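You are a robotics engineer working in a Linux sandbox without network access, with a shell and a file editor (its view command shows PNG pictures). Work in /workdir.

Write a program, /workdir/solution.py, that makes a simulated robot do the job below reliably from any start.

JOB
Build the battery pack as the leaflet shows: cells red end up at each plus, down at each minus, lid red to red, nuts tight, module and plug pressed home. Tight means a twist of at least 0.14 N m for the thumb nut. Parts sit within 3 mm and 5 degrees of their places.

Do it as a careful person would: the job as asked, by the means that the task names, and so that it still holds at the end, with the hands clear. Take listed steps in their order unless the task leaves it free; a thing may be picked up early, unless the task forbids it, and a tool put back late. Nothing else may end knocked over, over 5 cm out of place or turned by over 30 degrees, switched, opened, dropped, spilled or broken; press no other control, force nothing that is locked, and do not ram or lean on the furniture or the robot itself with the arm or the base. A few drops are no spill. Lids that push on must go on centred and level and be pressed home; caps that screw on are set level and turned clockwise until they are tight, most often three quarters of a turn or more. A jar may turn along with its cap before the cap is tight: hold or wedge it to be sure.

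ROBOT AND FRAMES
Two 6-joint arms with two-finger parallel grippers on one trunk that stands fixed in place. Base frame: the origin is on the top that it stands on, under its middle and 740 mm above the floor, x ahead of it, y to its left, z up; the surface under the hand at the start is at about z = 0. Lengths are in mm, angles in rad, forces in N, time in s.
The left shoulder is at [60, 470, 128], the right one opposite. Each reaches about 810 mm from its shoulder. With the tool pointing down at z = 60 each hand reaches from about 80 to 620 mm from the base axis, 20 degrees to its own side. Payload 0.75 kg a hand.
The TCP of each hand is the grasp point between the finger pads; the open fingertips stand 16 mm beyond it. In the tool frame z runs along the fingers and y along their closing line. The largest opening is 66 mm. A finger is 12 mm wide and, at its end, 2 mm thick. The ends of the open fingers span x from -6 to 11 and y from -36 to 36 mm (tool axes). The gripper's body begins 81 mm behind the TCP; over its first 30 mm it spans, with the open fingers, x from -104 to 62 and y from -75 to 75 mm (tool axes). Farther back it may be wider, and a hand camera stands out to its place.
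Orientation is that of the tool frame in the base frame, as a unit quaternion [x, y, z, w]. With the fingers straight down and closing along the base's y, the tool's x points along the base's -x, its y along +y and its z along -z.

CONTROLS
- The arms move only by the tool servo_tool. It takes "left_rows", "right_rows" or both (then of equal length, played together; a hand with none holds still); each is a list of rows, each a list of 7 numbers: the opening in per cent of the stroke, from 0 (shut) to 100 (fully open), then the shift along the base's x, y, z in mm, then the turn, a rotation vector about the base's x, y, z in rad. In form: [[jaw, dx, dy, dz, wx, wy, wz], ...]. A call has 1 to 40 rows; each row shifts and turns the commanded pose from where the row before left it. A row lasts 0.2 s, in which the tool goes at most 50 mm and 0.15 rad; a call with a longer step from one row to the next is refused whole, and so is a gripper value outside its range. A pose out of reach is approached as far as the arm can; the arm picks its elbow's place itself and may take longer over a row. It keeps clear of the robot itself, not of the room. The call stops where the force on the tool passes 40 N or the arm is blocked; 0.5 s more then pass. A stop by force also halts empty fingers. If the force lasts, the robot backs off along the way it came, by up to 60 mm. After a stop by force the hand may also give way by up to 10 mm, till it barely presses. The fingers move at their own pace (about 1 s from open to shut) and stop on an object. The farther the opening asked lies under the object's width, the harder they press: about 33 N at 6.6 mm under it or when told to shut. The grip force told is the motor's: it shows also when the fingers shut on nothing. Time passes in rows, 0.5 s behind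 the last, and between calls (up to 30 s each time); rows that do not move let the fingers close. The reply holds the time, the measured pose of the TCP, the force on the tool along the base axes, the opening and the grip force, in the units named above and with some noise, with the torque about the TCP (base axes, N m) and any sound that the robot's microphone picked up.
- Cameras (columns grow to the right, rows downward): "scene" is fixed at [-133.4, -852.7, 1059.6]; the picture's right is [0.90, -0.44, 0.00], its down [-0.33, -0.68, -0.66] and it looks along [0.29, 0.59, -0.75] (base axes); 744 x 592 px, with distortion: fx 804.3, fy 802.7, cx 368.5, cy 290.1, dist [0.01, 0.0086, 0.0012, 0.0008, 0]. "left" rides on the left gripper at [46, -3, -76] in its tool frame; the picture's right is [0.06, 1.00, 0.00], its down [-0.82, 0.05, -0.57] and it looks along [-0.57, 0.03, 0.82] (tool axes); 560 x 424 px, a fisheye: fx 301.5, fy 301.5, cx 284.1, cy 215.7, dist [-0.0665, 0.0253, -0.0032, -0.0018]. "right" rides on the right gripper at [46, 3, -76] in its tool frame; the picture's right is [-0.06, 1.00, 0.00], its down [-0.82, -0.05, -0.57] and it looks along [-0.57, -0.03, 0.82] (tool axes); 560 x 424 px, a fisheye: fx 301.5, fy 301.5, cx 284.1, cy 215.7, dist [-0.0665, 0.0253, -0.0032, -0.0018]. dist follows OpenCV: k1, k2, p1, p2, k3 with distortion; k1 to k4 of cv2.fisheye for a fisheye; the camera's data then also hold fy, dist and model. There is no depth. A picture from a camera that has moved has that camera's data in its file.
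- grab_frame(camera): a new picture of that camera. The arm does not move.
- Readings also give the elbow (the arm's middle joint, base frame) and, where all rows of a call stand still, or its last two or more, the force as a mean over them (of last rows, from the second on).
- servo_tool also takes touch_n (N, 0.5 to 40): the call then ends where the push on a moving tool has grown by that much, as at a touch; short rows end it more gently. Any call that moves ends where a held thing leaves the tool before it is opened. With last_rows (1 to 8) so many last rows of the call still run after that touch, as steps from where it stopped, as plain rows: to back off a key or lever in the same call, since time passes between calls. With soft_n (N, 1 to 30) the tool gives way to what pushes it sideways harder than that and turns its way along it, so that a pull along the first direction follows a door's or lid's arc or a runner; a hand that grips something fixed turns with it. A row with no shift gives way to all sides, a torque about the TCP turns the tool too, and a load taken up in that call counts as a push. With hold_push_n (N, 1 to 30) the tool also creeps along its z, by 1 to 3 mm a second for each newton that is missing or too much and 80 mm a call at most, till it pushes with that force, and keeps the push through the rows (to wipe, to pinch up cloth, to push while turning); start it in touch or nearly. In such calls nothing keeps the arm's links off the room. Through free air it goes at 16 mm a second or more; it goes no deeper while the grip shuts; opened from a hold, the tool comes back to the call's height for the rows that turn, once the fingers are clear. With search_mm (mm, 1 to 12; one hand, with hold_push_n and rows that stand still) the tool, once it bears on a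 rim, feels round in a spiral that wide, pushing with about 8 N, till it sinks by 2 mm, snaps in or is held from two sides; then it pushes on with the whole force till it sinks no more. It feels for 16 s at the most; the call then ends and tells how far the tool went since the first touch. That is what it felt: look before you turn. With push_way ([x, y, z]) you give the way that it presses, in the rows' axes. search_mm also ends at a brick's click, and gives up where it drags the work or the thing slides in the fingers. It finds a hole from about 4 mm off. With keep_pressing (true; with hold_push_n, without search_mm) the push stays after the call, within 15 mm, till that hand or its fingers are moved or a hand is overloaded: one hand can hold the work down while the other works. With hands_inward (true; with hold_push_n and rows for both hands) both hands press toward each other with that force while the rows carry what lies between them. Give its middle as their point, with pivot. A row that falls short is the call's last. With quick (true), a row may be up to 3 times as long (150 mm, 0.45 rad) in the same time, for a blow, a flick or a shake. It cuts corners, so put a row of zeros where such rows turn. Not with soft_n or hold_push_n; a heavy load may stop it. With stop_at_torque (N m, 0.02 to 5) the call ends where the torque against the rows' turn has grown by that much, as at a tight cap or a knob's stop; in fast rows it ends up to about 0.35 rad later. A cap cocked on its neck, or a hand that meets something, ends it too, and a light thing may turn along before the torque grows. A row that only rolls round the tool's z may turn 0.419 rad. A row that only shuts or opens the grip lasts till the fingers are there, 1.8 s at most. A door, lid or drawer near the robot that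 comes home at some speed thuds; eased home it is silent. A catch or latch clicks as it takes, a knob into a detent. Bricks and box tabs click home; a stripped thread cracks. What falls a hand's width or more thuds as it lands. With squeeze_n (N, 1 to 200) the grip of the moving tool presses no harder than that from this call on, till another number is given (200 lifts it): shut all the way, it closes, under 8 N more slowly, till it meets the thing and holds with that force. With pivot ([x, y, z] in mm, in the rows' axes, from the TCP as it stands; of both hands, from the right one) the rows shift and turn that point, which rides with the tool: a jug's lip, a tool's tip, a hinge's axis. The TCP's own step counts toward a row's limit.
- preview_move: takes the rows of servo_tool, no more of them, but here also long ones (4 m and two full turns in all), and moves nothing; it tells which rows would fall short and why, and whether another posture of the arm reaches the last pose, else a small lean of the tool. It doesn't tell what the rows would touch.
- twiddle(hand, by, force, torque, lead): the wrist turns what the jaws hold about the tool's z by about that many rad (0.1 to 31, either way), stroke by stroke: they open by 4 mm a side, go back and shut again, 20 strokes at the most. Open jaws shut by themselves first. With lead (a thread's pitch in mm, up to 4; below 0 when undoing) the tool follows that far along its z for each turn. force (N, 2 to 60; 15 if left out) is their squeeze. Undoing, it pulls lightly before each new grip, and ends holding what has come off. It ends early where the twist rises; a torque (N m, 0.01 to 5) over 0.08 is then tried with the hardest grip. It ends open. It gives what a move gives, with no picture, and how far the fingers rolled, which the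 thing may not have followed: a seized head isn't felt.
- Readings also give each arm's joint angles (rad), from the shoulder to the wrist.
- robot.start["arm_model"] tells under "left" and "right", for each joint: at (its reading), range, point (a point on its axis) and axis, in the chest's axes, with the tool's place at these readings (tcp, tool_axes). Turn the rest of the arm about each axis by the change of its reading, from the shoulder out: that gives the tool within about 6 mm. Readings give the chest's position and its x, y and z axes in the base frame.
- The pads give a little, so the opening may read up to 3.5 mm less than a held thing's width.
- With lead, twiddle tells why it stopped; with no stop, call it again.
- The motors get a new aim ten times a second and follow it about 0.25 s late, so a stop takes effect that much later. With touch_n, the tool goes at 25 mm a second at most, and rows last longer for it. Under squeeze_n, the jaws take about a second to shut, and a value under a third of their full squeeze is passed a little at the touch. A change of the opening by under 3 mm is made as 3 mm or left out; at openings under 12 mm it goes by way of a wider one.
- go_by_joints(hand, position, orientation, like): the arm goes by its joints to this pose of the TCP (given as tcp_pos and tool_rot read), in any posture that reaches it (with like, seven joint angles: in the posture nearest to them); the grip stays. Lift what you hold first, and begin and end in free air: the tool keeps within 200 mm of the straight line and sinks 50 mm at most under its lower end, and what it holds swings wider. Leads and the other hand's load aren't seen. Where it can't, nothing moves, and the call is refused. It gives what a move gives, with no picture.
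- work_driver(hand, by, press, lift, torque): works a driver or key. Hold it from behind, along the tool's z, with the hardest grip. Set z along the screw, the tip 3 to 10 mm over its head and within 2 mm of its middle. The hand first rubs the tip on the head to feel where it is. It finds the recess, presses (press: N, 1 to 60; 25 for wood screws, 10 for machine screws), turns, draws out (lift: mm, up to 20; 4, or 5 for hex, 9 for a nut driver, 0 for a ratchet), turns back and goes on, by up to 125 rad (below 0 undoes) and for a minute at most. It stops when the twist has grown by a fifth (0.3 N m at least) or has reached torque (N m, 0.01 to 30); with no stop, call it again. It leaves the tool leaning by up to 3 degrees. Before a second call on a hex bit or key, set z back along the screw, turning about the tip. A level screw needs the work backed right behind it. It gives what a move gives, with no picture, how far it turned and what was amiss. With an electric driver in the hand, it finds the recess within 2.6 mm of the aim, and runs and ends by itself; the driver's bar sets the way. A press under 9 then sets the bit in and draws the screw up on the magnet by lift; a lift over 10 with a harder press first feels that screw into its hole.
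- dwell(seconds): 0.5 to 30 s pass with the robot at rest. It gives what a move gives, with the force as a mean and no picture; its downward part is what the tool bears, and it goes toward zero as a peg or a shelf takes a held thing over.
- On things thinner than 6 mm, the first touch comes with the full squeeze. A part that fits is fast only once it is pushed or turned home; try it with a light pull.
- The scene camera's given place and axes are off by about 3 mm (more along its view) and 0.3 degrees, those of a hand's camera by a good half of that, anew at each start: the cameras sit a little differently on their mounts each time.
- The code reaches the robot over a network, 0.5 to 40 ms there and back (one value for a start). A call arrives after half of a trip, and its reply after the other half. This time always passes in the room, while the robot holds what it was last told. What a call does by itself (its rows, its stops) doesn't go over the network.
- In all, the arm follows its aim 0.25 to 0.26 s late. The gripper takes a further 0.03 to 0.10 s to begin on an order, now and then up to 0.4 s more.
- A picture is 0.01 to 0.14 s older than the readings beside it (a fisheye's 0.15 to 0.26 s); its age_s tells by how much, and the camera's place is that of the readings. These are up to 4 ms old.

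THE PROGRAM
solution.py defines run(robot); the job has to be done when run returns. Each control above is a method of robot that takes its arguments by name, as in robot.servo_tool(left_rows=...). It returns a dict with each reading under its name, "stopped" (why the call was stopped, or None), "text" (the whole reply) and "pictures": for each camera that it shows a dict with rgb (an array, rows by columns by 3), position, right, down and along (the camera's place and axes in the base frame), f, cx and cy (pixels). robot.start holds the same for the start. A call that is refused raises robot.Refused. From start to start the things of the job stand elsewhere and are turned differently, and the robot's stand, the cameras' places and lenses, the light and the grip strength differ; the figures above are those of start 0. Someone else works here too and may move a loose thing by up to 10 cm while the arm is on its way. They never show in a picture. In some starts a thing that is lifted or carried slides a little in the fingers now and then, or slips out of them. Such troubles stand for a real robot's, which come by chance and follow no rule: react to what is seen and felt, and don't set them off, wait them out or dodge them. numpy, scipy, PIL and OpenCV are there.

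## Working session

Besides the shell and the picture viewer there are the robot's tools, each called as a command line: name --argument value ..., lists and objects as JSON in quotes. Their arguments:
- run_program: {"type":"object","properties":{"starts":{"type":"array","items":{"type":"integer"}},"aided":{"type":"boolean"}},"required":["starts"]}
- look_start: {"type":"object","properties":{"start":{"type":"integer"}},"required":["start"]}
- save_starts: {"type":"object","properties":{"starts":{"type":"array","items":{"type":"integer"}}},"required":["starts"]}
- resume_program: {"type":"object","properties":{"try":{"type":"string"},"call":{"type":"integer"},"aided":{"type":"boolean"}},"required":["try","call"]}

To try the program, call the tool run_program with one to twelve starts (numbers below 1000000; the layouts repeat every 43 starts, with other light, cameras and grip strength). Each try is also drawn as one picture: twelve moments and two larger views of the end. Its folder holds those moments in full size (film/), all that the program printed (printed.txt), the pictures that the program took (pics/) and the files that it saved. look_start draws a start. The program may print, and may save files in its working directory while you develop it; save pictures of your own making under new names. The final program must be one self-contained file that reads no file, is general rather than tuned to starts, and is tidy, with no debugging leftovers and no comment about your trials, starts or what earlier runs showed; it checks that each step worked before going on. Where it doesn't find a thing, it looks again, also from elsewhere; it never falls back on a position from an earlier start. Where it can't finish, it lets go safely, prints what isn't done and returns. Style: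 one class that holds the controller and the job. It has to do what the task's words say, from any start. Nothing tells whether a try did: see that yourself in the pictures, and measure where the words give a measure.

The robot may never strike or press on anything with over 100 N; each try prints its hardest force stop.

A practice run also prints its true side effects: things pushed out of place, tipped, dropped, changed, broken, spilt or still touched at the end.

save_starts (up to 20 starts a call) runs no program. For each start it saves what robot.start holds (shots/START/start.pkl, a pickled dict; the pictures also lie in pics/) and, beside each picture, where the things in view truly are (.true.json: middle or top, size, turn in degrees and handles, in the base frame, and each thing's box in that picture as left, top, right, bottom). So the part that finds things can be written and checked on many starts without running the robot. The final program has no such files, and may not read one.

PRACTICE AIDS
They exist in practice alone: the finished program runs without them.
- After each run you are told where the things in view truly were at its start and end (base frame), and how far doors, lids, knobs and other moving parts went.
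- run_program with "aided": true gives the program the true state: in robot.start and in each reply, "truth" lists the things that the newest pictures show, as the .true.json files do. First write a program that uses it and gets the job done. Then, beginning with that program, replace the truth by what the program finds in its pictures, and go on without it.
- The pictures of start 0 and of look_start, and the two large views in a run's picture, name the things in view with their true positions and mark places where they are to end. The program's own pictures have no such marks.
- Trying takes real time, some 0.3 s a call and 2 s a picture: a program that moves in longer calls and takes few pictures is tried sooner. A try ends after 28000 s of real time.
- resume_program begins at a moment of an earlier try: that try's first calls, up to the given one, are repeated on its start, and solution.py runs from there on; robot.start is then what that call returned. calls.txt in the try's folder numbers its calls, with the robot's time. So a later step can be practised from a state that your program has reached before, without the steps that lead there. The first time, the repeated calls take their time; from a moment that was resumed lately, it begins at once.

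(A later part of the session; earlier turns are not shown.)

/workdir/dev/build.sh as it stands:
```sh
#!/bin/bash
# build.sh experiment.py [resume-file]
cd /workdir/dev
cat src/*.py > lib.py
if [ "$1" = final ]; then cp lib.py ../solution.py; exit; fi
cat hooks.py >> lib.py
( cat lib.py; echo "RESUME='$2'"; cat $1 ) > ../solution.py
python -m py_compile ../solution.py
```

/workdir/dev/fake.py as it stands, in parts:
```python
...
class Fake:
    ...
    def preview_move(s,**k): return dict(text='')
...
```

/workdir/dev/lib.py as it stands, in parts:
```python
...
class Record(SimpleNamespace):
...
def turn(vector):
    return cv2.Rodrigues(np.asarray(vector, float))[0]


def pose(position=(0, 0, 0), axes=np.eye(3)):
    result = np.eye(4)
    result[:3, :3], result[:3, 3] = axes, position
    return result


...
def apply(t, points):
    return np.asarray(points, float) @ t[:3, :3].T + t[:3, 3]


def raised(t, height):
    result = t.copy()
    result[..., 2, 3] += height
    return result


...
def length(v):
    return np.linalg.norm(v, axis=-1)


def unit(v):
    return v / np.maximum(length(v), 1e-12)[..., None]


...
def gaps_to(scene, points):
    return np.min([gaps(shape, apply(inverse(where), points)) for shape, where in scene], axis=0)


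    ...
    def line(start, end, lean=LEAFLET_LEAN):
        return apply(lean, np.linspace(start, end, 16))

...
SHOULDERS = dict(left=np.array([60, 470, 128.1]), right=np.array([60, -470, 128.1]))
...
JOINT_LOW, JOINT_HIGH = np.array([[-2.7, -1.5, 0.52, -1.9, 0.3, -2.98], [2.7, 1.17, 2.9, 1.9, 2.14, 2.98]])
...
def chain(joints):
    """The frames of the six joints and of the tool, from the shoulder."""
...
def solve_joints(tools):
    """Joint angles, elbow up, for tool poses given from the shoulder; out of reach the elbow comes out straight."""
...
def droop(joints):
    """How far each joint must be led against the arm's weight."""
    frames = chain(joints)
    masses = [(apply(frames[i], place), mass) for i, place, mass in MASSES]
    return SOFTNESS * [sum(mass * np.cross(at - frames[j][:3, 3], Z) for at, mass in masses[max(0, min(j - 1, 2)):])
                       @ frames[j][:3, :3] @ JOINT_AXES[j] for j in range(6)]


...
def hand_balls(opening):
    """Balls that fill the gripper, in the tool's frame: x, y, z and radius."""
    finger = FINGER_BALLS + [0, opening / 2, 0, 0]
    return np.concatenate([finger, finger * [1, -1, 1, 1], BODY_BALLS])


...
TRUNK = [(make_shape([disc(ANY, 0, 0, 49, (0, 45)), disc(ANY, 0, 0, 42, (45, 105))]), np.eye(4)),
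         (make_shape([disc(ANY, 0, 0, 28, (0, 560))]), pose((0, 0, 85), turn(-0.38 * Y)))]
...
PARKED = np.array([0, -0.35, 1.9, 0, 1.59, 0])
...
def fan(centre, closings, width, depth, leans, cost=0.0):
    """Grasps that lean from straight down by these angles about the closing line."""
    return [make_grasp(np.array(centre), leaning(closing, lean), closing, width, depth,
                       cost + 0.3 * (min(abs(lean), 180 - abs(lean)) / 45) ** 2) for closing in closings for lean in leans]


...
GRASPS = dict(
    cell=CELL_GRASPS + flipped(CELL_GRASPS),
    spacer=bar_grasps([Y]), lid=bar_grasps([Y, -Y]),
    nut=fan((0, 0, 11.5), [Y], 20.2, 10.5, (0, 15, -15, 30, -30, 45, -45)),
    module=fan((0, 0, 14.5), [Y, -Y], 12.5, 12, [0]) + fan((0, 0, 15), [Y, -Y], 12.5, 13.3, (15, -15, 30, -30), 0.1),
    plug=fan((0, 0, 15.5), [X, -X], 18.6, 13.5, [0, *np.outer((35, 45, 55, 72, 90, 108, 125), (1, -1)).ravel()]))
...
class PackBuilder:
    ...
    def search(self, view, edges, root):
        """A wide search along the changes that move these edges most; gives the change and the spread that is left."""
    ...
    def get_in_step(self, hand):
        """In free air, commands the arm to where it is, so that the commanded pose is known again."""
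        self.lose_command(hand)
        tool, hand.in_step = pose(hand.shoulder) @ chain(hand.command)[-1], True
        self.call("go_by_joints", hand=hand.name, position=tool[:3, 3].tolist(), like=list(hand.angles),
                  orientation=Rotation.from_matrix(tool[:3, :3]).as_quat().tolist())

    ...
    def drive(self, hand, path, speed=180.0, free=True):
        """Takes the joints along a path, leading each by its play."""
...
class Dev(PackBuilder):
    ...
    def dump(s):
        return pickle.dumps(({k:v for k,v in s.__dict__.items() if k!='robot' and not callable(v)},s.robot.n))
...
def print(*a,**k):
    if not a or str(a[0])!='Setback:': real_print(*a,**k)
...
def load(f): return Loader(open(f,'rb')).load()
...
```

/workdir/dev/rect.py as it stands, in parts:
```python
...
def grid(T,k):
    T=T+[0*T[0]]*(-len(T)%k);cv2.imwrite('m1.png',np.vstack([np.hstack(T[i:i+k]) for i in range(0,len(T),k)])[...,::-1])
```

```bash
cd /workdir/dev; cat > cl.py <<'E'
# cl.py run from to : commands and readings
from lib import *
import sys
r,a,b=sys.argv[1:4]
for c in load(f'../runs/{r}/calls.pkl'):
    if int(a)<=c[0]<=int(b) and c[1]!='grab_frame':
        h='left' if 'left' in str(c[2]) else 'right';R=np.array(c[2].get(h+'_rows',[[0]*7]))
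        print(c[0],c[1][:5],h,len(R),R[:,1:].sum(0),c[3][h+'_tcp_pos'],np.array(c[3][h+'_joint angles']),np.array(c[3][h+'_force']),[l[:150] for l in c[3]['text'].split('\n') if not l.startswith(('left','right','chest','clock'))])
E
python cl.py 037_start15 52 64; python cl.py 037_start15 132 139;python cl.py 037_start15 153 159; python - <<'E'
import pickle
d=pickle.load(open('/workdir/shots/0/start.pkl','rb'))
for j in d['arm_model']['left']['joints'] if 'joints' in d['arm_model']['left'] else [d['arm_model']['left']]: print(j)
E
```

```text
52 servo left 2 [0. 0. 0. 0. 0. 0.] [189.8, 387.5, 208.3] [ 0.51 -0.7   0.    2.23  0.04  1.61  0.11] [ 0.7 -0.5  1.4] []
53 servo left 38 [  -7.14   -2.58 -129.91    0.36   -0.16    1.96] [182.8, 385.3, 81.0] [ 0.78 -0.45  0.    2.54 -0.14  1.25  2.42] [1.4 0.8 1.1] []
55 servo left 11 [ -0.4    3.55 -29.03  -0.    -0.01   0.02] [181.7, 387.2, 53.8] [ 0.78 -0.39  0.    2.6  -0.15  1.12  2.46] [ 0.7 -0.4  1.9] []
57 servo left 9 [ -0.11   1.15 -18.2    0.    -0.     0.  ] [181.5, 387.4, 53.6] [ 0.78 -0.39  0.    2.6  -0.15  1.12  2.46] [ 0.9 -0.1  2.4] []
58 servo left 12 [ -2.09   2.3  -24.75   0.     0.     0.  ] [181.4, 387.6, 53.5] [ 0.78 -0.39  0.    2.6  -0.15  1.12  2.46] [-0.1  0.   0.6] []
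59 servo left 12 [ -5.61   2.63 -22.81   0.     0.     0.  ] [181.3, 387.6, 53.4] [ 0.78 -0.39  0.    2.61 -0.15  1.12  2.46] [-1.3 -0.6  1.8] []
60 servo left 12 [ -7.87   4.77 -20.42   0.     0.     0.  ] [181.2, 387.7, 53.3] [ 0.78 -0.39  0.    2.61 -0.15  1.12  2.46] [ 0.1 -0.5  1.9] []
61 servo left 12 [-10.79   5.5  -17.63  -0.    -0.     0.  ] [181.1, 387.8, 53.2] [ 0.78 -0.39  0.    2.61 -0.15  1.12  2.46] [-0.5  0.6  0.6] []
62 servo left 12 [-13.88   6.29 -14.4   -0.    -0.    -0.  ] [181.0, 387.9, 53.2] [ 0.78 -0.39  0.    2.61 -0.15  1.12  2.46] [ 0.   0.5 -0.1] []
63 servo left 2 [0. 0. 0. 0. 0. 0.] [181.4, 388.6, 52.9] [ 0.78 -0.39  0.    2.61 -0.15  1.12  2.47] [-1.2  0.3  0.6] []
64 servo left 2 [0. 0. 0. 0. 0. 0.] [181.4, 388.5, 52.8] [ 0.78 -0.39  0.    2.61 -0.15  1.11  2.47] [ 2.  -1.   1.8] []
132 servo left 6 [ 6.24 -6.69 -0.64 -0.   -0.    0.  ] [270.3, 276.8, 54.1] [ 0.72 -0.05  0.    2.25  0.04  0.95 -0.45] [-1.4  2.3 -0.1] []
133 servo left 5 [ 3.51 -3.55  3.56 -0.   -0.    0.  ] [273.6, 273.6, 57.0] [ 0.72 -0.04  0.    2.23  0.04  0.97 -0.45] [-2.4  2.5 -1. ] []
134 servo left 4 [ 0.68 -1.34  4.88 -0.   -0.   -0.  ] [274.7, 271.2, 61.1] [ 0.72 -0.04  0.    2.21  0.04  0.99 -0.45] [ 0.3  0.7 -1.6] []
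135 servo left 5 [ 0.99  8.31 -0.34 -0.   -0.    0.  ] [276.1, 274.7, 61.3] [ 0.71 -0.04  0.    2.21  0.04  0.98 -0.46] [ 1.8 -3.  -1.1] []
136 servo left 2 [0. 0. 0. 0. 0. 0.] [275.5, 274.5, 61.2] [ 0.71 -0.04  0.    2.21  0.05  0.99 -0.46] [ 0.7 -2.6 -0.7] []
137 servo left 16 [ 22.33 -24.7   58.64  -0.01   0.01  -0.01] [297.5, 252.7, 119.0] [ 0.71 -0.04  0.    2.    0.06  1.21 -0.46] [-1.7  2.9 -2.3] []
139 servo left 15 [ 18.4  -20.77  56.96  -0.01   0.01  -0.  ] [317.5, 233.0, 176.6] [ 0.71 -0.    0.    1.75  0.07  1.42 -0.45] [-2.1  2.1 -1.7] []
153 servo left 5 [-1.32 -7.13 -1.16  0.    0.   -0.  ] [277.1, 238.9, 58.4] [ 0.81 -0.09  0.    2.29  0.03  0.72  0.17] [-1.9  2.   0.4] []
154 servo left 5 [13.04  8.75  1.24 -0.   -0.    0.  ] [287.8, 243.5, 60.6] [ 0.76 -0.08  0.    2.28  0.04  0.73  0.11] [-3.3  1.2 -1.4] []
155 servo left 6 [-18.61 -12.83   4.     0.     0.    -0.  ] [275.1, 233.9, 61.7] [ 0.82 -0.08  0.    2.28  0.02  0.74  0.19] [ 1.1 -0.8 -2.5] []
156 servo left 6 [13.5  18.85 -2.65  0.    0.    0.  ] [286.7, 245.8, 61.8] [ 0.76 -0.09  0.    2.28  0.04  0.73  0.1 ] [ 1.9 -2.1 -1. ] []
157 servo left 2 [0. 0. 0. 0. 0. 0.] [286.3, 245.1, 61.9] [ 0.76 -0.09  0.    2.29  0.05  0.73  0.1 ] [ 0.8 -3.8 -1.5] []
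158 servo left 17 [ 26.44 -34.09  61.71  -0.03   0.    -0.01] [311.7, 216.7, 122.1] [ 0.76 -0.08  0.    2.05  0.07  0.94  0.1 ] [-2.4  1.6 -1.3] []
{'at': [1.11474, 0.68522, 0.0, 0.58259, 0.00192, 1.89735, 1.10636], 'range': [[-3.05433, 3.05433], [-1.81514, 1.22173], [0.0, 0.0], [0.03491, 3.10669], [-3.05433, 3.05433], [-1.8326, 2.19911], [-3.05433, 3.05433]], 'point': [[60.0, 470.0, -48.0], [60.0, 470.0, 0.0], [60.0, 470.0, 0.0], [163.9, 258.2, 194.6], [248.0, 86.8, 254.3], [290.0, 1.1, 284.1], [288.8, 3.2, 179.4]], 'axis': [[0.0, 0.0, -1.0], [0.8978, 0.4404, 0.0], [0.0, 0.0, 0.0], [0.8978, 0.4404, 0.0], [-0.4204, 0.8569, -0.2984], [0.898, 0.4399, -0.0018], [0.012, -0.0203, 0.9997]], 'slides': [False, False, False, False, False, False, False], 'tcp': [287.7, 5.1, 84.5], 'tool_axes': [[-0.9999, 0.008, 0.0113], [0.0083, 0.9998, 0.0202], [-0.0112, 0.0203, -0.9997]]}
```

```bash
cd /workdir/dev; cat > y5.py <<'E'
def experiment(b):
    for hand in b.hands:
        b.get_in_step(hand);b.drive(hand, [np.r_[hand.joints[0], PARKED[1:5], hand.joints[5]], PARKED])
    hand=b.hands[0];out=[];R=np.random.default_rng(int(b.robot.start['left_tcp_pos'][0]*10))
    for k in range(260):
        az=R.uniform(-2.0,0.3);z=R.choice([15,15,25,50,100]);lean=R.choice([0,0,0.26,0.52,0.7]);la=R.uniform(-np.pi,np.pi)
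        ax=turn(lean*np.array([np.cos(la),np.sin(la),0]))@turn(R.uniform(-np.pi,np.pi)*Z)@turn(np.pi*Y);d=np.array([np.cos(az),np.sin(az),0])
        inward=k%3<2
        if inward: T=[pose(d*r+(z-128.1)*Z,ax) for r in np.linspace(290,80,31)]
        else:
            a2=R.uniform(-1.3,2.0);d=np.array([np.cos(a2),np.sin(a2),0]);T=[pose(d*r+z*Z-hand.shoulder,ax) for r in np.linspace(250,40,31)]
        J=solve_joints(np.array(T))
        if not((J[0]>JOINT_LOW)&(J[0]<JOINT_HIGH)).all(): continue
        up=solve_joints(raised(T[0],80));tools=np.array([chain(j)[-1] for j in [*np.linspace(hand.command,up,9),*J]])
        turns = Rotation.from_matrix(tools[1:, :3, :3] @ tools[:-1, :3, :3].transpose(0, 2, 1)).as_rotvec()
        rows = np.c_[np.full(len(turns), 45), np.diff(tools[:, :3, 3], axis=0), turns]
        try: t=b.robot.preview_move(left_rows=rows.tolist())['text']
        except b.robot.Refused as e: t='REFUSED '+str(e)
        out.append((inward,J,t))
    pickle.dump(out,open('prev.pkl','wb'))
E
./build.sh y5.py
```

```text
(no output)
```

run_program --starts '[15,3]' --aided true

```text
start 15: the program ran to its end; ended at 16 s after 210 calls; force stops 0; side effects: none; picture: runs/038_start15/film.png
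truly, at the start (base frame, mm): cell cradle middle [152.0, 105.0, 45.0], turned 84.0 degrees; teal cell middle [318.0, 250.0, 38.0], turned -81.0 degrees; teal cell middle [273.0, 281.0, 38.0], turned -31.0 degrees; teal cell middle [284.0, 206.0, 38.0], turned 19.0 degrees; teal cell middle [279.0, 244.0, 38.0], turned 69.0 degrees; teal cell middle [258.0, 438.0, 9.0], turned 167.0 degrees; teal cell middle [324.0, 212.0, 38.0], turned 169.0 degrees; yellow cell spacer middle [306.0, -202.0, 6.0], turned -107.0 degrees; contact lid middle [222.0, -146.0, 10.0], turned -98.0 degrees; thumb nut middle [319.0, 112.0, 8.0], turned 4.0 degrees; thumb nut middle [236.0, 39.0, 8.0], turned 105.0 degrees; blue protection module middle [188.0, 389.0, 9.0], turned -89.0 degrees; orange link plug middle [295.0, -67.0, 6.0], turned -143.0 degrees; battery pack leaflet middle [488.0, 124.0, 133.0], turned -96.0 degrees; cell stand middle [298.0, 247.0, 10.0], turned -81.0 degrees
truly, at the end (base frame, mm): cell cradle middle [152.0, 105.0, 45.0], turned 84.0 degrees; teal cell middle [318.0, 250.0, 38.0], turned -81.0 degrees; teal cell middle [273.0, 281.0, 38.0], turned -31.0 degrees; teal cell middle [284.0, 206.0, 38.0], turned 19.0 degrees; teal cell middle [279.0, 244.0, 38.0], turned 69.0 degrees; teal cell middle [258.0, 438.0, 9.0], turned 167.0 degrees; teal cell middle [324.0, 212.0, 38.0], turned 169.0 degrees; yellow cell spacer middle [306.0, -202.0, 6.0], turned -107.0 degrees; contact lid middle [222.0, -146.0, 10.0], turned -98.0 degrees; thumb nut middle [319.0, 112.0, 8.0], turned 4.0 degrees; thumb nut middle [236.0, 39.0, 8.0], turned 105.0 degrees; blue protection module middle [188.0, 389.0, 9.0], turned -89.0 degrees; orange link plug middle [295.0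, -67.0, 6.0], turned -143.0 degrees; cell stand middle [298.0, 247.0, 10.0], turned -81.0 degrees; battery pack leaflet middle [488.0, 124.0, 133.0], turned -96.0 degrees
0 setbacks; real 40 s

start 3: the program ran to its end; ended at 17 s after 221 calls; force stops 0; side effects: none; picture: runs/038_start3/film.png
truly, at the start (base frame, mm): cell cradle middle [184.0, -7.0, 45.0], turned -169.0 degrees; teal cell middle [97.0, 120.0, 38.0], turned -130.0 degrees; teal cell middle [90.0, 175.0, 38.0], turned -80.0 degrees; teal cell middle [66.0, 146.0, 38.0], turned 20.0 degrees; teal cell middle [196.0, 341.0, 9.0], turned -158.0 degrees; teal cell middle [72.0, 91.0, 38.0], turned 120.0 degrees; yellow cell spacer middle [28.0, -227.0, 6.0], turned 96.0 degrees; contact lid middle [191.0, -201.0, 10.0], turned -95.0 degrees; thumb nut middle [261.0, -185.0, 8.0], turned 4.0 degrees; thumb nut middle [289.0, -118.0, 8.0], turned -99.0 degrees; blue protection module middle [267.0, 276.0, 9.0], turned -169.0 degrees; orange link plug middle [240.0, -114.0, 6.0], turned -4.0 degrees; battery pack leaflet middle [480.0, 143.0, 133.0], turned -100.0 degrees; cell stand middle [81.0, 133.0, 10.0], turned -130.0 degrees
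truly, at the end (base frame, mm): cell cradle middle [184.0, -7.0, 45.0], turned -169.0 degrees; teal cell middle [97.0, 120.0, 38.0], turned -130.0 degrees; teal cell middle [90.0, 175.0, 38.0], turned -80.0 degrees; teal cell middle [66.0, 146.0, 38.0], turned 20.0 degrees; teal cell middle [196.0, 341.0, 9.0], turned -158.0 degrees; teal cell middle [72.0, 91.0, 38.0], turned 120.0 degrees; yellow cell spacer middle [28.0, -227.0, 6.0], turned 96.0 degrees; contact lid middle [191.0, -201.0, 10.0], turned -95.0 degrees; thumb nut middle [261.0, -185.0, 8.0], turned 4.0 degrees; thumb nut middle [289.0, -118.0, 8.0], turned -99.0 degrees; blue protection module middle [267.0, 276.0, 9.0], turned -169.0 degrees; orange link plug middle [240.0, -114.0, 6.0], turned -4.0 degrees; battery pack leaflet middle [480.0, 143.0, 133.0], turned -100.0 degrees
0 setbacks; real 43 s
```

```bash
cd /workdir/dev; python - <<'E'
import pickle,re,collections
o=pickle.load(open('../runs/038_start15/prev.pkl','rb'))+pickle.load(open('../runs/038_start3/prev.pkl','rb'))
print(len(o))
for i in (0,1,2): print(o[i][0],o[i][2][:700],'\n--')
c=collections.Counter(re.sub(r'[-\d.]+','#',l)[:200] for x in o for l in x[2].split('\n')[:2])
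for k,v in c.most_common(14): print(v,k)
E
```

```text
423
True left hand would fall short: row 9, 10, 11, 12, 13, 14, 15, 16, 17, 18, 19, 20, 21, 22, 23, 24, 25, 26, 27, 28, 29, 30, 31, 32, 33, 34, 35, 36, 37, 38, 39 (row 9: joint 6 at its end (1 is at the shoulder); short by 67.0 mm and 0.0 rad; no clear posture reaches the last pose from here) 
--
True left hand would fall short: row 28, 29, 30, 31, 32, 33, 34, 35, 36, 37, 38, 39 (row 28: the arm would meet the robot's body; short by 10.0 mm and 0.0 rad; no clear posture reaches the last pose from here) 
--
False left hand would fall short: row 33, 34, 35, 36, 37, 38, 39 (row 33: the arm would meet the robot's body; short by 6.0 mm and 0.0 rad; no clear posture reaches the last pose from here) 
--
54 left hand would fall short: row #, #, #, #, #, #, #, #, #, # (row #: the arm would meet the robot's body; short by # mm and # rad; no clear posture reaches the last pose from here)
41 left hand would fall short: row #, #, #, #, #, #, #, #, #, #, #, #, # (row #: the arm would meet the robot's body; short by # mm and # rad; no clear posture reaches the last pose from here)
36 left hand would fall short: row #, #, #, #, #, #, #, #, #, #, #, #, #, # (row #: the arm would meet the robot's body; short by # mm and # rad; no clear posture reaches the last pose from here)
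34 left hand would fall short: row #, #, #, #, #, #, #, #, #, #, #, # (row #: the arm would meet the robot's body; short by # mm and # rad; no clear posture reaches the last pose from here)
33 left hand would fall short: row #, #, #, #, #, #, #, #, #, #, # (row #: the arm would meet the robot's body; short by # mm and # rad; no clear posture reaches the last pose from here)
31 left hand would fall short: row #, #, #, #, #, #, #, # (row #: the arm would meet the robot's body; short by # mm and # rad; no clear posture reaches the last pose from here)
30 left hand would fall short: row #, #, #, #, #, #, #, #, # (row #: the arm would meet the robot's body; short by # mm and # rad; no clear posture reaches the last pose from here)
27 left hand would fall short: row #, #, #, #, #, #, # (row #: the arm would meet the robot's body; short by # mm and # rad; no clear posture reaches the last pose from here)
20 left hand would fall short: row #, #, #, #, #, #, #, #, #, #, #, #, #, #, # (row #: the arm would meet the robot's body; short by # mm and # rad; no clear posture reaches the last pose from here)
19 left hand would fall short: row #, #, #, #, #, # (row #: the arm would meet the robot's body; short by # mm and # rad; no clear posture reaches the last pose from here)
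14 left hand would fall short: row #, #, #, #, #, #, #, #, #, #, #, #, #, #, #, # (row #: the arm would meet the robot's body; short by # mm and # rad; no clear posture reaches the last pose from here)
14 left hand would fall short: row #, #, #, #, # (row #: the arm would meet the robot's body; short by # mm and # rad; no clear posture reaches the last pose from here)
12 left hand would fall short: row #, #, # (row #: the arm would meet the robot's body; short by # mm and # rad; no clear posture reaches the last pose from here)
11 left hand would fall short: row #, #, #, # (row #: the arm would meet the robot's body; short by # mm and # rad; no clear posture reaches the last pose from here)
```

```bash
cd /workdir/dev; export OMP_NUM_THREADS=1; cat > sc1.py <<'E'
from lib import *
import re
o=pickle.load(open('../runs/038_start15/prev.pkl','rb'))+pickle.load(open('../runs/038_start3/prev.pkl','rb'))
S=SHOULDERS['left'];D=[]
for inward,J,t in o:
    m=re.search(r'\(row (\d+): ([^;]*); short by ([\d.]+)',t)
    if not m or int(m[1])<11 or 'meet' not in m[2]: continue
    k=int(m[1])-9;T0,T1=(pose(S)@chain(J[i])[-1] for i in (k-1,k));T=T1.copy();T[:3,3]+=unit((T0-T1)[:3,3])*float(m[3])
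    balls=hand_balls(30);g=gaps_to(TRUNK,apply(T,balls[:,:3]))-balls[:,3]
    D.append((inward,T,g.min(),g.argmin()-len(balls),J[k],m[2]))
if __name__=='__main__':
  for inward in (1,0):
    d=[x for x in D if x[0]==inward];g=np.array([x[2] for x in d]);print(inward,len(d),np.percentile(g,[0,10,25,50,75,90,97,100]).round(),set(x[5] for x in d))
    for x in sorted(d,key=lambda x:-x[2])[:10]: print('  ',round(x[2]),x[3],x[1][:3,3].round(),'z',x[1][:3,2].round(2),'x',x[1][:3,0].round(2),x[4])
E
python sc1.py
```

```text
1 313 [-41. -16.   1.  11.  23.  29.  35.  40.] {"the arm would meet the robot's body"}
   40 -5 [319. 523.  15.] z [ 0.42 -0.27 -0.87] x [0.89 0.28 0.34] [ 0.56 -0.12  2.65 -0.94  0.59 -2.03]
   38 -21 [180. 307.  15.] z [-0.1  -0.24 -0.97] x [-0.6  -0.76  0.25] [-0.67 -0.28  2.7  -0.4   0.69 -1.28]
   37 -25 [ 13. 286.  15.] z [-0.  0. -1.] x [ 0.92 -0.4  -0.  ] [-1.82 -0.26  2.65 -0.    0.75  1.73]
   36 -5 [102. 228.  25.] z [-0.51 -0.39 -0.76] x [ 0.31 -0.91  0.26] [-0.84 -0.03  2.6  -0.95  0.91 -1.91]
   36 -7 [189. 400. 100.] z [ 0.05  0.49 -0.87] x [ 0.38 -0.81 -0.44] [-0.97 -0.37  2.49  0.33  1.44 -3.02]
   36 -14 [189. 504. 100.] z [-0.39  0.31 -0.87] x [-0.92 -0.02  0.4 ] [-0.15 -0.37  2.49  0.26  1.48 -0.18]
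   36 -13 [185. 419. 100.] z [-0.06  0.49 -0.87] x [-0.89  0.37  0.27] [-0.84 -0.39  2.5   0.29  1.47 -0.47]
   35 -118 [ 46. 345. 100.] z [ 0.31  0.39 -0.87] x [-0.12  0.92  0.37] [-1.94 -0.36  2.48  0.15  1.52 -0.48]
   35 -121 [209. 448.  50.] z [-0.37 -0.33 -0.87] x [ 0.37 -0.91  0.18] [ 0.21 -0.17  2.52 -0.26  1.26 -1.57]
   35 -25 [249. 523.  15.] z [ 0.02  0.26 -0.97] x [0.09 0.96 0.26] [ 0.   -0.25  2.67  0.39  0.74  1.38]
0 95 [-33. -18. -14.  -6.  -1.   8.  18.  22.] {"the arm would meet the robot's body"}
   22 -15 [73. 64. 15.] z [-0.61  0.22 -0.76] x [-0.6   0.5   0.62] [-1.3   0.63  1.54 -0.56  1.45 -0.47]
   20 -121 [-16.  91.  25.] z [ 0.07 -0.64 -0.76] x [ 0.93  0.31 -0.17] [-1.9   0.13  2.38  1.61  0.28 -0.66]
   20 -70 [92. 16. 25.] z [-0.43 -0.48 -0.76] x [-0.3   0.87 -0.38] [-1.27  0.36  1.98 -1.05  0.69  0.91]
   18 -73 [ 83. -35.  15.] z [-0.59 -0.25 -0.76] x [ 0.39  0.74 -0.55] [-1.28  0.62  1.54 -0.82  1.06  1.35]
   17 -73 [49. 70. 25.] z [-0.58 -0.27 -0.76] x [-0.45  0.89  0.03] [-1.28  0.33  2.04 -0.94  0.91  0.46]
   17 -118 [84. 34. 25.] z [-0.48 -0.13 -0.87] x [-0.09 -0.98  0.19] [-1.31  0.45  1.74 -0.61  1.05 -2.4 ]
   8 -14 [-20.  76.  50.] z [ 0.06 -0.25 -0.97] x [-0.29 -0.93  0.22] [-1.83  0.18  1.99  0.18  0.75  3.05]
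   8 -16 [65. 72. 50.] z [ 0.  0. -1.] x [ 0.56 -0.83 -0.  ] [-1.57  0.29  1.8  -0.    1.05  2.54]
   8 -73 [37. 63. 25.] z [-0.02 -0.5  -0.87] x [-0.12  0.86 -0.49] [-1.64  0.16  2.22  0.05  0.24 -0.23]
   8 -15 [62. 78. 15.] z [-0.46  0.19 -0.87] x [-0.66  0.58  0.48] [-1.36  0.5   1.68 -0.44  1.29 -0.49]
```

```bash
cd /workdir/dev; export OMP_NUM_THREADS=1; cat > sc2.py <<'E'
from sc1 import *
from scipy.optimize import differential_evolution
d=[x for x in D if x[0]];T=np.array([x[1] for x in d]);J=solve_joints(pose(-S)@T)
print('j3 at stall',np.percentile(J[:,2],[0,5,25,50,75,95,100]))
for name,z in (('tip',10),('body',-97),('mid',-150),('wrist',-200)):
    P=np.array([apply(t,z*Z) for t in T])-S;r=length(P[:,:2]);print(name,np.percentile(r,[0,5,25,50,75,95,100]).round(),np.percentile(length(P),[0,5,25,50,75,95,100]).round())
import matplotlib;matplotlib.use('Agg');import matplotlib.pyplot as plt
f,a=plt.subplots(2,2,figsize=(11,9));a=a.ravel()
for ax,z in zip(a,(10,-97,-150,-200)):
    P=np.array([apply(t,z*Z) for t in T])-S;out=unit(P*(X+Y));c=np.einsum('ij,ij->i',T[:,:3,0],out);ax.scatter(length(P[:,:2]),P[:,2]+128,c=c,cmap='coolwarm',s=12);ax.set_title(str(z));ax.grid()
plt.tight_layout();plt.savefig('m1.png',dpi=80)
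E
python sc2.py
```

```text
j3 at stall [2.36 2.48 2.58 2.66 2.71 2.81 2.96]
tip [ 96. 116. 141. 160. 177. 208. 268.] [102. 123. 160. 193. 211. 238. 294.]
body [ 98. 118. 146. 169. 180. 199. 232.] [108. 134. 153. 170. 182. 202. 234.]
mid [ 74. 117. 146. 171. 187. 217. 242.] [114. 144. 169. 181. 193. 218. 245.]
wrist [ 61. 110. 147. 172. 197. 238. 274.] [114. 159. 188. 203. 223. 253. 284.]Traceback (most recent call last):
  File "/workdir/dev/sc2.py", line 7, in <module>
    import matplotlib;matplotlib.use('Agg');import matplotlib.pyplot as plt
    ^^^^^^^^^^^^^^^^^
ModuleNotFoundError: No module named 'matplotlib'
```

View /workdir/dev/m1.png

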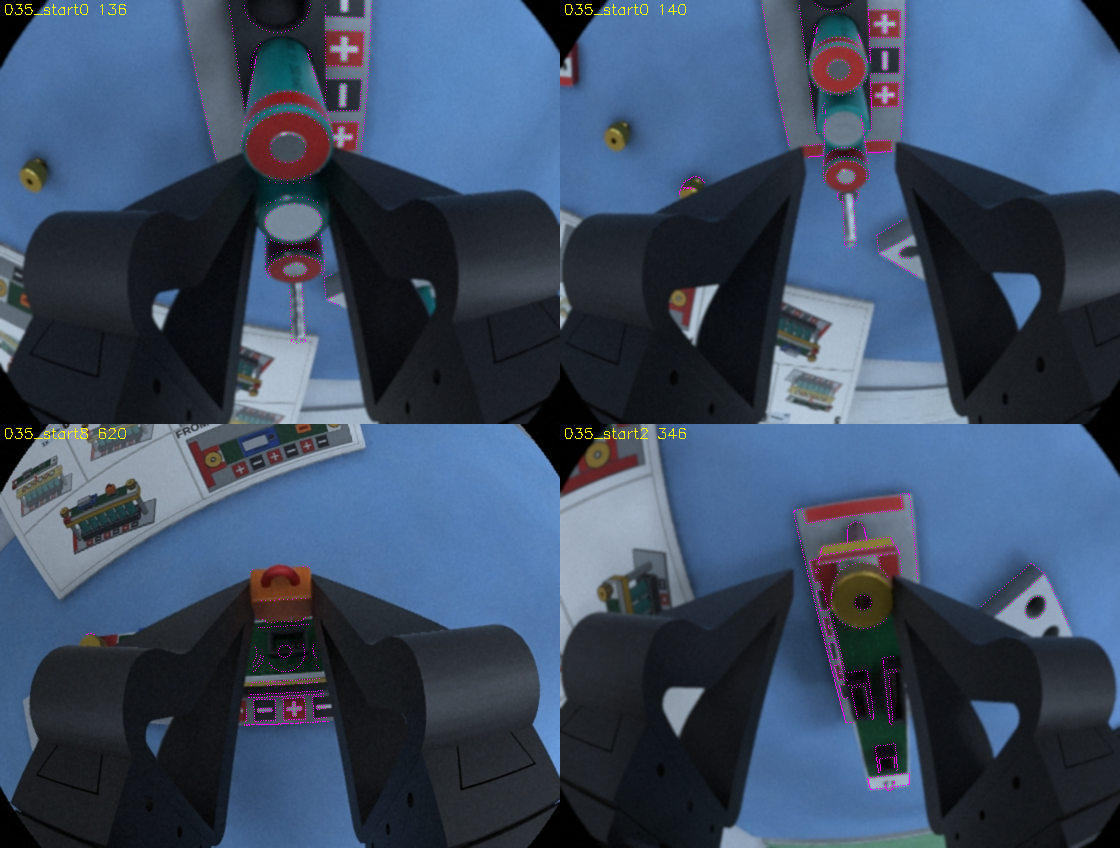

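```bash
cd /workdir/dev; export OMP_NUM_THREADS=1; cat > sc2.py <<'E'
from sc1 import *
d=[x for x in D if x[0]];T=pose(-S)@np.array([x[1] for x in d]);J=solve_joints(T);F=np.array([chain(j) for j in J])
def seg(P,A,B):
    t=(((P-A)*(B-A)).sum(-1)/((B-A)**2).sum(-1)).clip(0,1);return length(P-A-t[...,None]*(B-A))
pts={}
for x in (-100,-70,-35,0,30,60):
  for y in (0,35,70):
    for z in (10,-40,-70,-100,-130,-160,-200):
        pts['h',x,y,z]=[T[:,:3,:3]@np.array([x,s*y,z],float)+T[:,:3,3] for s in (1,-1)]
for z in (150,200,250,300): pts['f',z]=[F[:,2,:3,:3]@(z*Z)+F[:,2,:3,3]]
O=0*T[:,:3,3];obs={'base%d'%h:(O-128*Z,O+h*Z) for h in (-100,-60,-30,0,30)};obs['upper']=(O,F[:,1,:3,:3]@(300*Z));obs['upper2']=(O,F[:,2,:3,3])
V={(k,o):np.min([seg(p,*obs[o]) for p in P],0) for k,P in pts.items() for o in obs}
left=np.ones(len(d),bool)
for it in range(6):
    sc={k:((v-np.percentile(v,1.5)<5)&left).sum() for k,v in V.items()}
    top=sorted(sc,key=lambda k:-sc[k])[:4];print([(k,sc[k],round(np.percentile(V[k],1.5))) for k in top]);v=V[top[0]];left&=v-np.percentile(v,1.5)>=5;print(left.sum())
E
python sc2.py
```

```text
[((('h', 0, 35, -70), 'base-100'), np.int64(34), 150), ((('h', 0, 35, -40), 'base-100'), np.int64(31), 138), ((('h', 30, 70, -40), 'base-100'), np.int64(28), 106), ((('h', 30, 35, -40), 'base-100'), np.int64(21), 116)]
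279
[((('h', 30, 70, -40), 'base-100'), np.int64(23), 106), ((('h', -100, 35, -100), 'upper2'), np.int64(16), 52), ((('h', 0, 0, -40), 'base0'), np.int64(16), 113), ((('h', 0, 0, -40), 'base30'), np.int64(16), 113)]
256
[((('h', -100, 35, -100), 'upper2'), np.int64(16), 52), ((('h', 0, 0, -40), 'base0'), np.int64(16), 113), ((('h', 0, 0, -40), 'base30'), np.int64(16), 113), ((('h', 0, 0, -40), 'upper'), np.int64(16), 113)]
240
[((('h', 0, 0, -40), 'base0'), np.int64(14), 113), ((('h', 0, 0, -40), 'base30'), np.int64(14), 113), ((('h', 0, 0, -40), 'upper'), np.int64(14), 113), ((('h', 0, 0, -40), 'upper2'), np.int64(14), 113)]
226
[((('h', -70, 0, -200), 'base-30'), np.int64(12), 150), ((('h', -100, 0, -130), 'base-100'), np.int64(11), 136), ((('h', -100, 35, -200), 'base0'), np.int64(10), 102), ((('h', -70, 0, -160), 'base-60'), np.int64(10), 143)]
214
[((('h', -35, 70, -70), 'base-60'), np.int64(10), 96), ((('h', 0, 35, -100), 'base-100'), np.int64(10), 160), ((('h', 0, 70, 10), 'base-100'), np.int64(10), 88), ((('h', 30, 35, -100), 'base-100'), np.int64(10), 138)]
204
```

```bash
cd /workdir/dev; export OMP_NUM_THREADS=1; cat > lag.py <<'E'
from lib import *
import glob,sys
A=[]
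for r in sorted(glob.glob(f'../runs/{sys.argv[1]}*')):
    C={};last={}
    for n,name,k,rep in load(r+'/calls.pkl'):
        if name=='go_by_joints': C[k['hand']]=pose(k['position'],Rotation.from_quat(k['orientation']).as_matrix());last[k['hand']]=0*X
        if name=='servo_tool':
            h='left' if 'left_rows' in k else 'right'
            if rep['stopped'] or h not in C: C.pop(h,0);continue
            for w in np.array(k[h+'_rows']): C[h]=pose(C[h][:3,3]+w[1:4],turn(w[4:])@C[h][:3,:3])
            S=SHOULDERS[h];jc=solve_joints(pose(-S)@C[h]);j=solve_joints(pose(np.array(rep[h+'_tcp_pos'])-S,Rotation.from_quat(rep[h+'_tool_rot']).as_matrix()))
            m=chain(jc-droop(j))[-1][:3,3]-chain(j)[-1][:3,3]
            if len(k[h+'_rows'])<40: A.append((length(m),length(rep[h+'_force']),r[8:],n,h,m.round(),j))
print(np.percentile([a[0] for a in A if a[1]<8],[50,90,99,99.9,100]))
for a in sorted([a for a in A if a[1]<8],key=lambda a:-a[0])[:10]: print('%.1f %.1f'%a[:2],*a[2:])
E
python lag.py 035; python - <<'E'
import json,glob,numpy as np
rows=[]
for s in range(43):
    th={}
    for f in glob.glob(f'/workdir/shots/{s}/pics/*.true.json'):
        for t in json.load(open(f))['things']: th[(t['name'],tuple(t['centre']))]=t
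    for t in th.values():
        c=t['centre'];r=np.hypot(c[0]-60,abs(c[1])-470)
        if r<205: rows.append((round(r),s,t['name'][:10],c,t['yaw']))
for r in sorted(rows): print(r)
E
```

```text
[ 5.51  9.31 13.34 18.8  23.04]
23.0 3.2 035_start2 470 left [ 1. -7. 22.] [-1.21  0.97  0.75 -0.26  0.67  0.24]
19.9 7.8 035_start9 300 right [ -1.  -5. -19.] [ 1.33  0.64  1.02  0.05  1.24 -0.04]
19.7 5.5 035_start7 409 right [ -7.   1. -19.] [ 1.28  0.73  0.92 -0.12  1.03  0.03]
19.7 2.2 035_start2 688 left [ -3. -10.  17.] [-1.35  0.7   1.19  0.58  1.1  -1.4 ]
19.5 7.3 035_start10 416 left [-6. -3. 18.] [-1.18  1.12  0.51 -0.19  0.77 -2.8 ]
18.9 1.6 035_start10 675 left [-7. -3. 17.] [-1.05  0.47  1.63 -0.64  0.76  1.29]
18.3 2.1 035_start10 606 left [-7. -1. 17.] [-0.43  0.41  1.3   0.06  1.45 -1.71]
18.1 2.1 035_start7 583 left [ 1. -2. 18.] [-1.2   0.79  1.08  0.43  0.79 -0.69]
17.6 1.8 035_start10 608 left [-7. -1. 16.] [-0.43  0.41  1.29  0.06  1.45 -1.71]
16.6 2.3 035_start10 694 left [-7. -1. 15.] [-0.79  0.17  1.92  1.09  1.17  1.19]
(139, 37, 'blue prote', [91.0, 334.0, 9.0], -165.0)
(148, 41, 'blue prote', [96.0, 326.0, 9.0], -147.0)
(150, 11, 'blue prote', [126.0, 335.0, 9.0], 3.0)
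(151, 15, 'blue prote', [188.0, 389.0, 9.0], -89.0)
(154, 19, 'blue prote', [207.0, 425.0, 9.0], 42.0)
(157, 18, 'teal cell', [111.0, 321.0, 38.0], -35.0)
(157, 24, 'blue prote', [194.0, 389.0, 9.0], 37.0)
(158, 28, 'blue prote', [205.0, 406.0, 9.0], -119.0)
(162, 42, 'blue prote', [175.0, 356.0, 9.0], -73.0)
(166, 14, 'blue prote', [131.0, 320.0, 9.0], -141.0)
(167, 31, 'blue prote', [212.0, 402.0, 9.0], -55.0)
(168, 1, 'blue prote', [94.0, 305.0, 9.0], -17.0)
(172, 39, 'blue prote', [230.0, 447.0, 9.0], 111.0)
(175, 39, 'teal cell', [197.0, 361.0, 9.0], -117.0)
(177, 19, 'teal cell', [126.0, 306.0, 38.0], -15.0)
(179, 0, 'yellow cel', [152.0, -316.0, 6.0], 172.0)
(182, 34, 'teal cell', [160.0, 318.0, 9.0], 53.0)
(183, 33, 'teal cell', [137.0, 304.0, 38.0], -34.0)
(187, 3, 'teal cell', [196.0, 341.0, 9.0], -158.0)
(195, 18, 'teal cell', [114.0, 283.0, 38.0], 65.0)
(196, 17, 'blue prote', [231.0, 375.0, 9.0], -76.0)
(197, 18, 'blue prote', [257.0, 476.0, 9.0], 120.0)
(198, 17, 'teal cell', [122.0, 282.0, 38.0], -39.0)
(198, 29, 'blue prote', [155.0, 296.0, 9.0], -97.0)
(200, 18, 'cell stand', [134.0, 284.0, 10.0], -85.0)
(201, 15, 'teal cell', [258.0, 438.0, 9.0], 167.0)
(202, 35, 'teal cell', [159.0, 294.0, 9.0], -136.0)
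(203, 38, 'orange lin', [263.0, -467.0, 6.0], -40.0)
```

```bash
cd /workdir/dev; cat > y5.py <<'E'
import re
MODS=[(91,334,-165),(96,326,-147),(126,335,3),(188,389,-89),(207,425,42),(194,389,37),(205,406,-119),(175,356,-73),(131,320,-141),(212,402,-55),(94,305,-17),(230,447,111)]
def experiment(b):
    for hand in b.hands:
        b.get_in_step(hand);b.drive(hand, [np.r_[hand.joints[0], PARKED[1:5], hand.joints[5]], PARKED])
    hand=b.hands[0];out=[];f=open('mods.txt','w')
    G=GRASPS['module']+fan((0,0,15),[Y,-Y],12.5,13.3,(42,-42))+fan((-5,0,15),[X,-X],29.4,13.3,(0,20,-20,35,-35))
    for x,y,yaw in MODS:
        W=pose((x,y,0),turn(np.radians(yaw)*Z));d=unit((W[:3,3]-hand.shoulder)*(X+Y));line=[]
        for g in G:
            T=np.array([pose(d*r-hand.shoulder)@W@g.tool for r in np.linspace(70,-50,25)]);J=solve_joints(T)
            up=solve_joints(raised(T[0],80));tools=np.array([chain(j)[-1] for j in [*np.linspace(hand.command,up,9),*J]])
            turns = Rotation.from_matrix(tools[1:, :3, :3] @ tools[:-1, :3, :3].transpose(0, 2, 1)).as_rotvec()
            rows = np.c_[np.full(len(turns), g.opening/.661), np.diff(tools[:, :3, 3], axis=0), turns]
            t=b.robot.preview_move(left_rows=rows.tolist())['text'];m=re.search(r'\(row (\d+): ([^;]*); short by ([\d.]+)',t)
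            balls=hand_balls(g.opening);gap=(gaps_to(TRUNK,apply(W@g.tool,balls[:,:3]))-balls[:,3]).min()
            margin=50 if not m else -(70-5*(int(m[1])-9))-float(m[3])
            ok=((J[14]>JOINT_LOW)&(J[14]<JOINT_HIGH)).all()
            line.append('%d/%d%s'%(margin,gap,'' if ok else 'x'));out.append((W@g.tool,g.opening,margin,t))
        print(x,y,yaw,'|',*line[:10],'|',*line[10:14],'|',*line[14:],file=f,flush=True)
    pickle.dump(out,open('prev.pkl','wb'))
E
./build.sh y5.py
```

```text
(no output)
```

run_program --starts '[37]' --aided true

```text
start 37: the program ran to its end; ended at 15 s after 292 calls; force stops 0; side effects: none; picture: runs/039_start37/film.png
truly, at the start (base frame, mm): cell cradle middle [251.0, -1.0, 45.0], turned 109.0 degrees; teal cell middle [311.0, 221.0, 38.0], turned -113.0 degrees; teal cell middle [289.0, 271.0, 38.0], turned -63.0 degrees; teal cell middle [127.0, 99.0, 9.0], turned -127.0 degrees; teal cell middle [274.0, 236.0, 38.0], turned 37.0 degrees; teal cell middle [326.0, 256.0, 38.0], turned 87.0 degrees; teal cell middle [297.0, 186.0, 38.0], turned 137.0 degrees; yellow cell spacer middle [514.0, -290.0, 6.0], turned 24.0 degrees; contact lid middle [206.0, -261.0, 10.0], turned -101.0 degrees; thumb nut middle [374.0, -123.0, 8.0], turned -3.0 degrees; thumb nut middle [427.0, -139.0, 8.0], turned -100.0 degrees; blue protection module middle [91.0, 334.0, 9.0], turned -165.0 degrees; orange link plug middle [417.0, -203.0, 6.0], turned 68.0 degrees; battery pack leaflet middle [538.0, 105.0, 133.0], turned -87.0 degrees; cell stand middle [293.0, 229.0, 10.0], turned -113.0 degrees
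truly, at the end (base frame, mm): cell cradle middle [251.0, -1.0, 45.0], turned 109.0 degrees; teal cell middle [311.0, 221.0, 38.0], turned -113.0 degrees; teal cell middle [289.0, 271.0, 38.0], turned -63.0 degrees; teal cell middle [127.0, 99.0, 9.0], turned -127.0 degrees; teal cell middle [274.0, 236.0, 38.0], turned 37.0 degrees; teal cell middle [326.0, 256.0, 38.0], turned 87.0 degrees; teal cell middle [297.0, 186.0, 38.0], turned 137.0 degrees; yellow cell spacer middle [514.0, -290.0, 6.0], turned 24.0 degrees; contact lid middle [206.0, -261.0, 10.0], turned -101.0 degrees; thumb nut middle [374.0, -123.0, 8.0], turned -3.0 degrees; thumb nut middle [427.0, -139.0, 8.0], turned -100.0 degrees; blue protection module middle [91.0, 334.0, 9.0], turned -165.0 degrees; orange link plug middle [417.0, -203.0, 6.0], turned 68.0 degrees; cell stand middle [293.0, 229.0, 10.0], turned -113.0 degrees
0 setbacks; real 56 s
```

```bash
cat /workdir/runs/039_start37/mods.txt
```

```text
91 334 -165 | -26/-11 -27/-10 -26/-11 -28/-11 -33/-6 -38/-6 -28/-10 -26/-10 -39/-9 -35/-2 | -34/3 -38/2 -39/-1 -34/8 | -78/-44x -100/-77x -81/0x -143/-77x -81/21x 9/6 30/19 -51/-29x 35/20 -68/-59x
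96 326 -147 | -17/-9 -21/-7 -16/0 -27/-9 -11/15 -44/-9 -30/-10 -16/4 -49/-10 -12/18 | -5/18 -51/-10 -52/-10 -8/19 | -6/-36 -81/-67x 19/5x -129/-67x 25/22x 2/7 25/20 -43/-27x 30/20 -58/-51x
126 335 3 | -23/-9 -23/-5 -19/2 -24/-12 -12/20 -38/-12 -24/-12 -20/8 -44/-12 -14/20 | -4/20 -48/-12 -51/-12 -8/21 | 6/5 28/20 -41/-30x 35/20 -63/-51x -2/-32 -75/-56x 23/7 -112/-57x 31/22x
188 389 -89 | -28/-10 -32/-3 -15/8 -38/-21 1/22 -56/-24 -41/-17 -20/17 -62/-24 -6/22 | 5/22 -66/-24 -69/-23 2/22 | -16/-22 -70/-32x 13/9 -109/-47x 20/18 -8/-3 19/17 -31/-36x 25/17 -54/-55x
207 425 42 | -22/-8 -27/-1 -5/9 -32/-17 5/24 -52/-18 -37/-14 -11/17 -59/-19 3/24 | 13/24 -64/-19 -68/-18 9/25 | -10/0 15/20 -31/-33x 21/20 -52/-53x -18/-23 -78/-36x 9/11 -115/-44x 16/21
194 389 37 | -25/-2 -28/0 -16/8 -30/-5 -4/25 -45/-5 -32/-5 -20/14 -49/-5 -9/26 | 4/27 -49/-5 -49/-4 0/27 | 5/12 30/27 -39/-23x 35/27 -58/-49x -1/-29 -75/-56x 24/13 -116/-57x 30/28x
205 406 -119 | -20/7 -20/7 -20/7 -18/8 -26/7 -14/17 -18/7 -20/7 -12/13 -24/8 | -25/11 -9/26 -7/23 -22/14 | 11/-29x -76/-70x 30/18x -130/-91x -130/37x 19/25 39/36 -38/-14x 44/36 -61/-51x
175 356 -73 | 12/12 5/-14 33/35 -9/-14 41/35 -42/-36x -18/-31 25/11 -99/-33x 36/36 | 46/36 -53/-49x -131/-43x 41/37 | -27/1 -33/-11 -14/19 -52/-13 -1/19 -23/-4 -9/18 -32/-13 4/19 -50/-12
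131 320 -141 | -7/10 -10/11 3/15 -13/10 12/27 -27/10 -14/10 -1/19 -31/10 11/33 | 14/35 -31/11 -30/10 14/35 | 16/-23 -79/-64x 41/23x -119/-76x 44/41x 23/28 45/40 -19/-7 50/40 -37/-48x
212 402 -55 | 5/14 -3/-7 24/39 -12/-11 34/39 -28/-32x -19/-23 17/17 -92/-25x 29/40 | 38/40 -53/-44x -130/-36x 34/41 | -21/7 -33/-9 0/24 -56/-13 14/25 -15/0 5/24 -28/-11 18/24 -50/-12
94 305 -17 | 4/6 0/12 9/22 -7/-1 17/38 -29/-2 -12/1 7/30 -36/-3 14/38 | 24/39 -41/-3 -46/-2 20/39 | 12/16 36/36 -14/-17 43/36 -35/-37x 5/-12 -68/-33 30/25 -112/-34x 39/37
230 447 111 | -6/15 -4/10 -9/4 0/33 -32/0 9/41 3/25 -8/1 12/41 -25/0 | -45/0 16/42 21/42 -40/0 | 16/22 37/42 -11/-11 47/43 -26/-30x 9/-1 -62/-21 32/34 -107/-23x 43/44
```

```bash
cd /workdir/dev; export OMP_NUM_THREADS=1; cat > sc3.py <<'E'
from sc1 import *
from scipy.optimize import least_squares
P=[(x[1],30,0) for x in D if x[0]]
for T,op,m,t in pickle.load(open('../runs/039_start37/prev.pkl','rb')):
    if -45<m<50 and 'meet' in t: P.append((pose(-m*unit((T[:3,3]-S)*(X+Y)))@T,op,0))
B=np.array([np.c_[apply(T,hand_balls(op)[:,:3]),hand_balls(op)[:,3]] for T,op,_ in P]);r=length(B[...,:2]-S[:2])-B[...,3];zs=[0,50,100,150,200,250,300,400]
def res(p,sel=slice(None)): return (r-np.interp(B[...,2],zs,p))[:,sel].min(1)
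for nm,sel in (('all',slice(None)),('noback',np.r_[0:111,117:121]),('axis',np.r_[0:96,117:121]),('body',np.r_[96:121])):
    o=least_squares(res,[110,100,90,90,90,80,60,60],loss='soft_l1',f_scale=4,args=(sel,));e=res(o.x,sel);print(nm,len(e),o.x.round(),np.percentile(e,[0,5,25,50,75,95,100]).round(),np.percentile(e[313:],[0,5,25,50,75,95,100]).round())
az=np.array([np.arctan2(*(T[:3,3]-S)[1::-1]) for T,_,_ in P]);o=least_squares(res,[110,100,90,90,90,80,60,60],loss='soft_l1',f_scale=4);e=res(o.x)
for a in np.arange(-2,.4,.3): print(round(a,1),np.percentile(e[(az>a)&(az<a+.3)],[10,50,90]).round())
k=(r-np.interp(B[...,2],zs,o.x)).argmin(1)
for i in np.unique(k):
    if (k==i).sum()>4: print(hand_balls(30)[i].round(),(k==i).sum(),np.percentile(e[k==i],[10,50,90]).round())
E
python sc3.py
```

```text
all 539 [-3302.   137.    90.    29.    26.    17.     7.   549.] [-34. -20.  -8.   0.   8.  16.  34.] [-33. -20.  -9.   1.   8.  17.  23.]
noback 539 [ -790.   131.    95.    90. -4346.    99. -1123.    60.] [-53. -21.  -9.  -0.   7.  16.  85.] [-35. -19.  -8.  -2.   7.  15.  22.]
axis 539 [ 42. 133. 120.  85.  37.  12.   6.  57.] [-44. -18.  -8.  -0.   7.  18.  77.] [-22. -17.  -7.   2.   9.  16.  23.]
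body 539 [110.  53. 104.  87.  53.  49. -88.  60.] [-56. -38. -14.   0.  11.  29.  77.] [-55. -30. -10.   3.  14.  27.  39.]
-2.0 [-13.   1.  17.]
-1.7 [-19.  -1.  10.]
-1.4 [-17.   0.  12.]
-1.1 [-17.   4.  13.]
-0.8 [-17.  -2.  15.]
-0.5 [-14.  -1.  15.]
-0.2 [-14.  -2.  11.]
0.1 [-8.  7. 14.]
[ 1. 17. 14.  2.] 5 [-8. -1. 16.]
[ 9. 17. 14.  2.] 11 [-15.   8.  22.]
[10. 21. -3.  4.] 9 [-19.  -5.  11.]
[ -8.  26. -23.   7.] 35 [-17.  -7.   6.]
[ 12.  26. -23.   7.] 25 [-21.  -6.   7.]
[-10.  28. -32.   9.] 21 [-1.  8. 14.]
[ -3.  28. -32.   9.] 7 [-5.  5. 11.]
[ 13.  28. -32.   9.] 29 [-9.  1. 14.]
[-13.  31. -43.  10.] 13 [-2.  2. 16.]
[ 14.  31. -43.  10.] 13 [-10.   7.   9.]
[  9. -17.  14.   2.] 9 [-15.   0.  16.]
[ -3. -21.  -3.   4.] 6 [-2. 10. 15.]
[ 10. -21.  -3.   4.] 7 [-5.  4.  7.]
[ -6. -24. -15.   6.] 5 [-17.  -5.  -3.]
[ -8. -26. -23.   7.] 32 [-17.  -4.   8.]
[ 12. -26. -23.   7.] 30 [-20.  -8.   7.]
[-10. -28. -32.   9.] 26 [-12.   8.  17.]
[ 13. -28. -32.   9.] 34 [-11.  -0.  11.]
[-13. -31. -43.  10.] 13 [-2.  6. 14.]
[ 14. -31. -43.  10.] 18 [-13.   5.   9.]
[-20.  54. -97.  22.] 5 [ 7. 14. 15.]
[ 40. -54. -97.  22.] 28 [-27.  -3.  13.]
[ 40.  54. -97.  22.] 23 [-21.  -6.   7.]
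[ -82.  -12. -105.   24.] 21 [-11.  -5.  12.]
[ -82.   12. -105.   24.] 11 [-19. -10.   9.]
[   0.    0. -215.   45.] 40 [-14.  -0.  16.]
```

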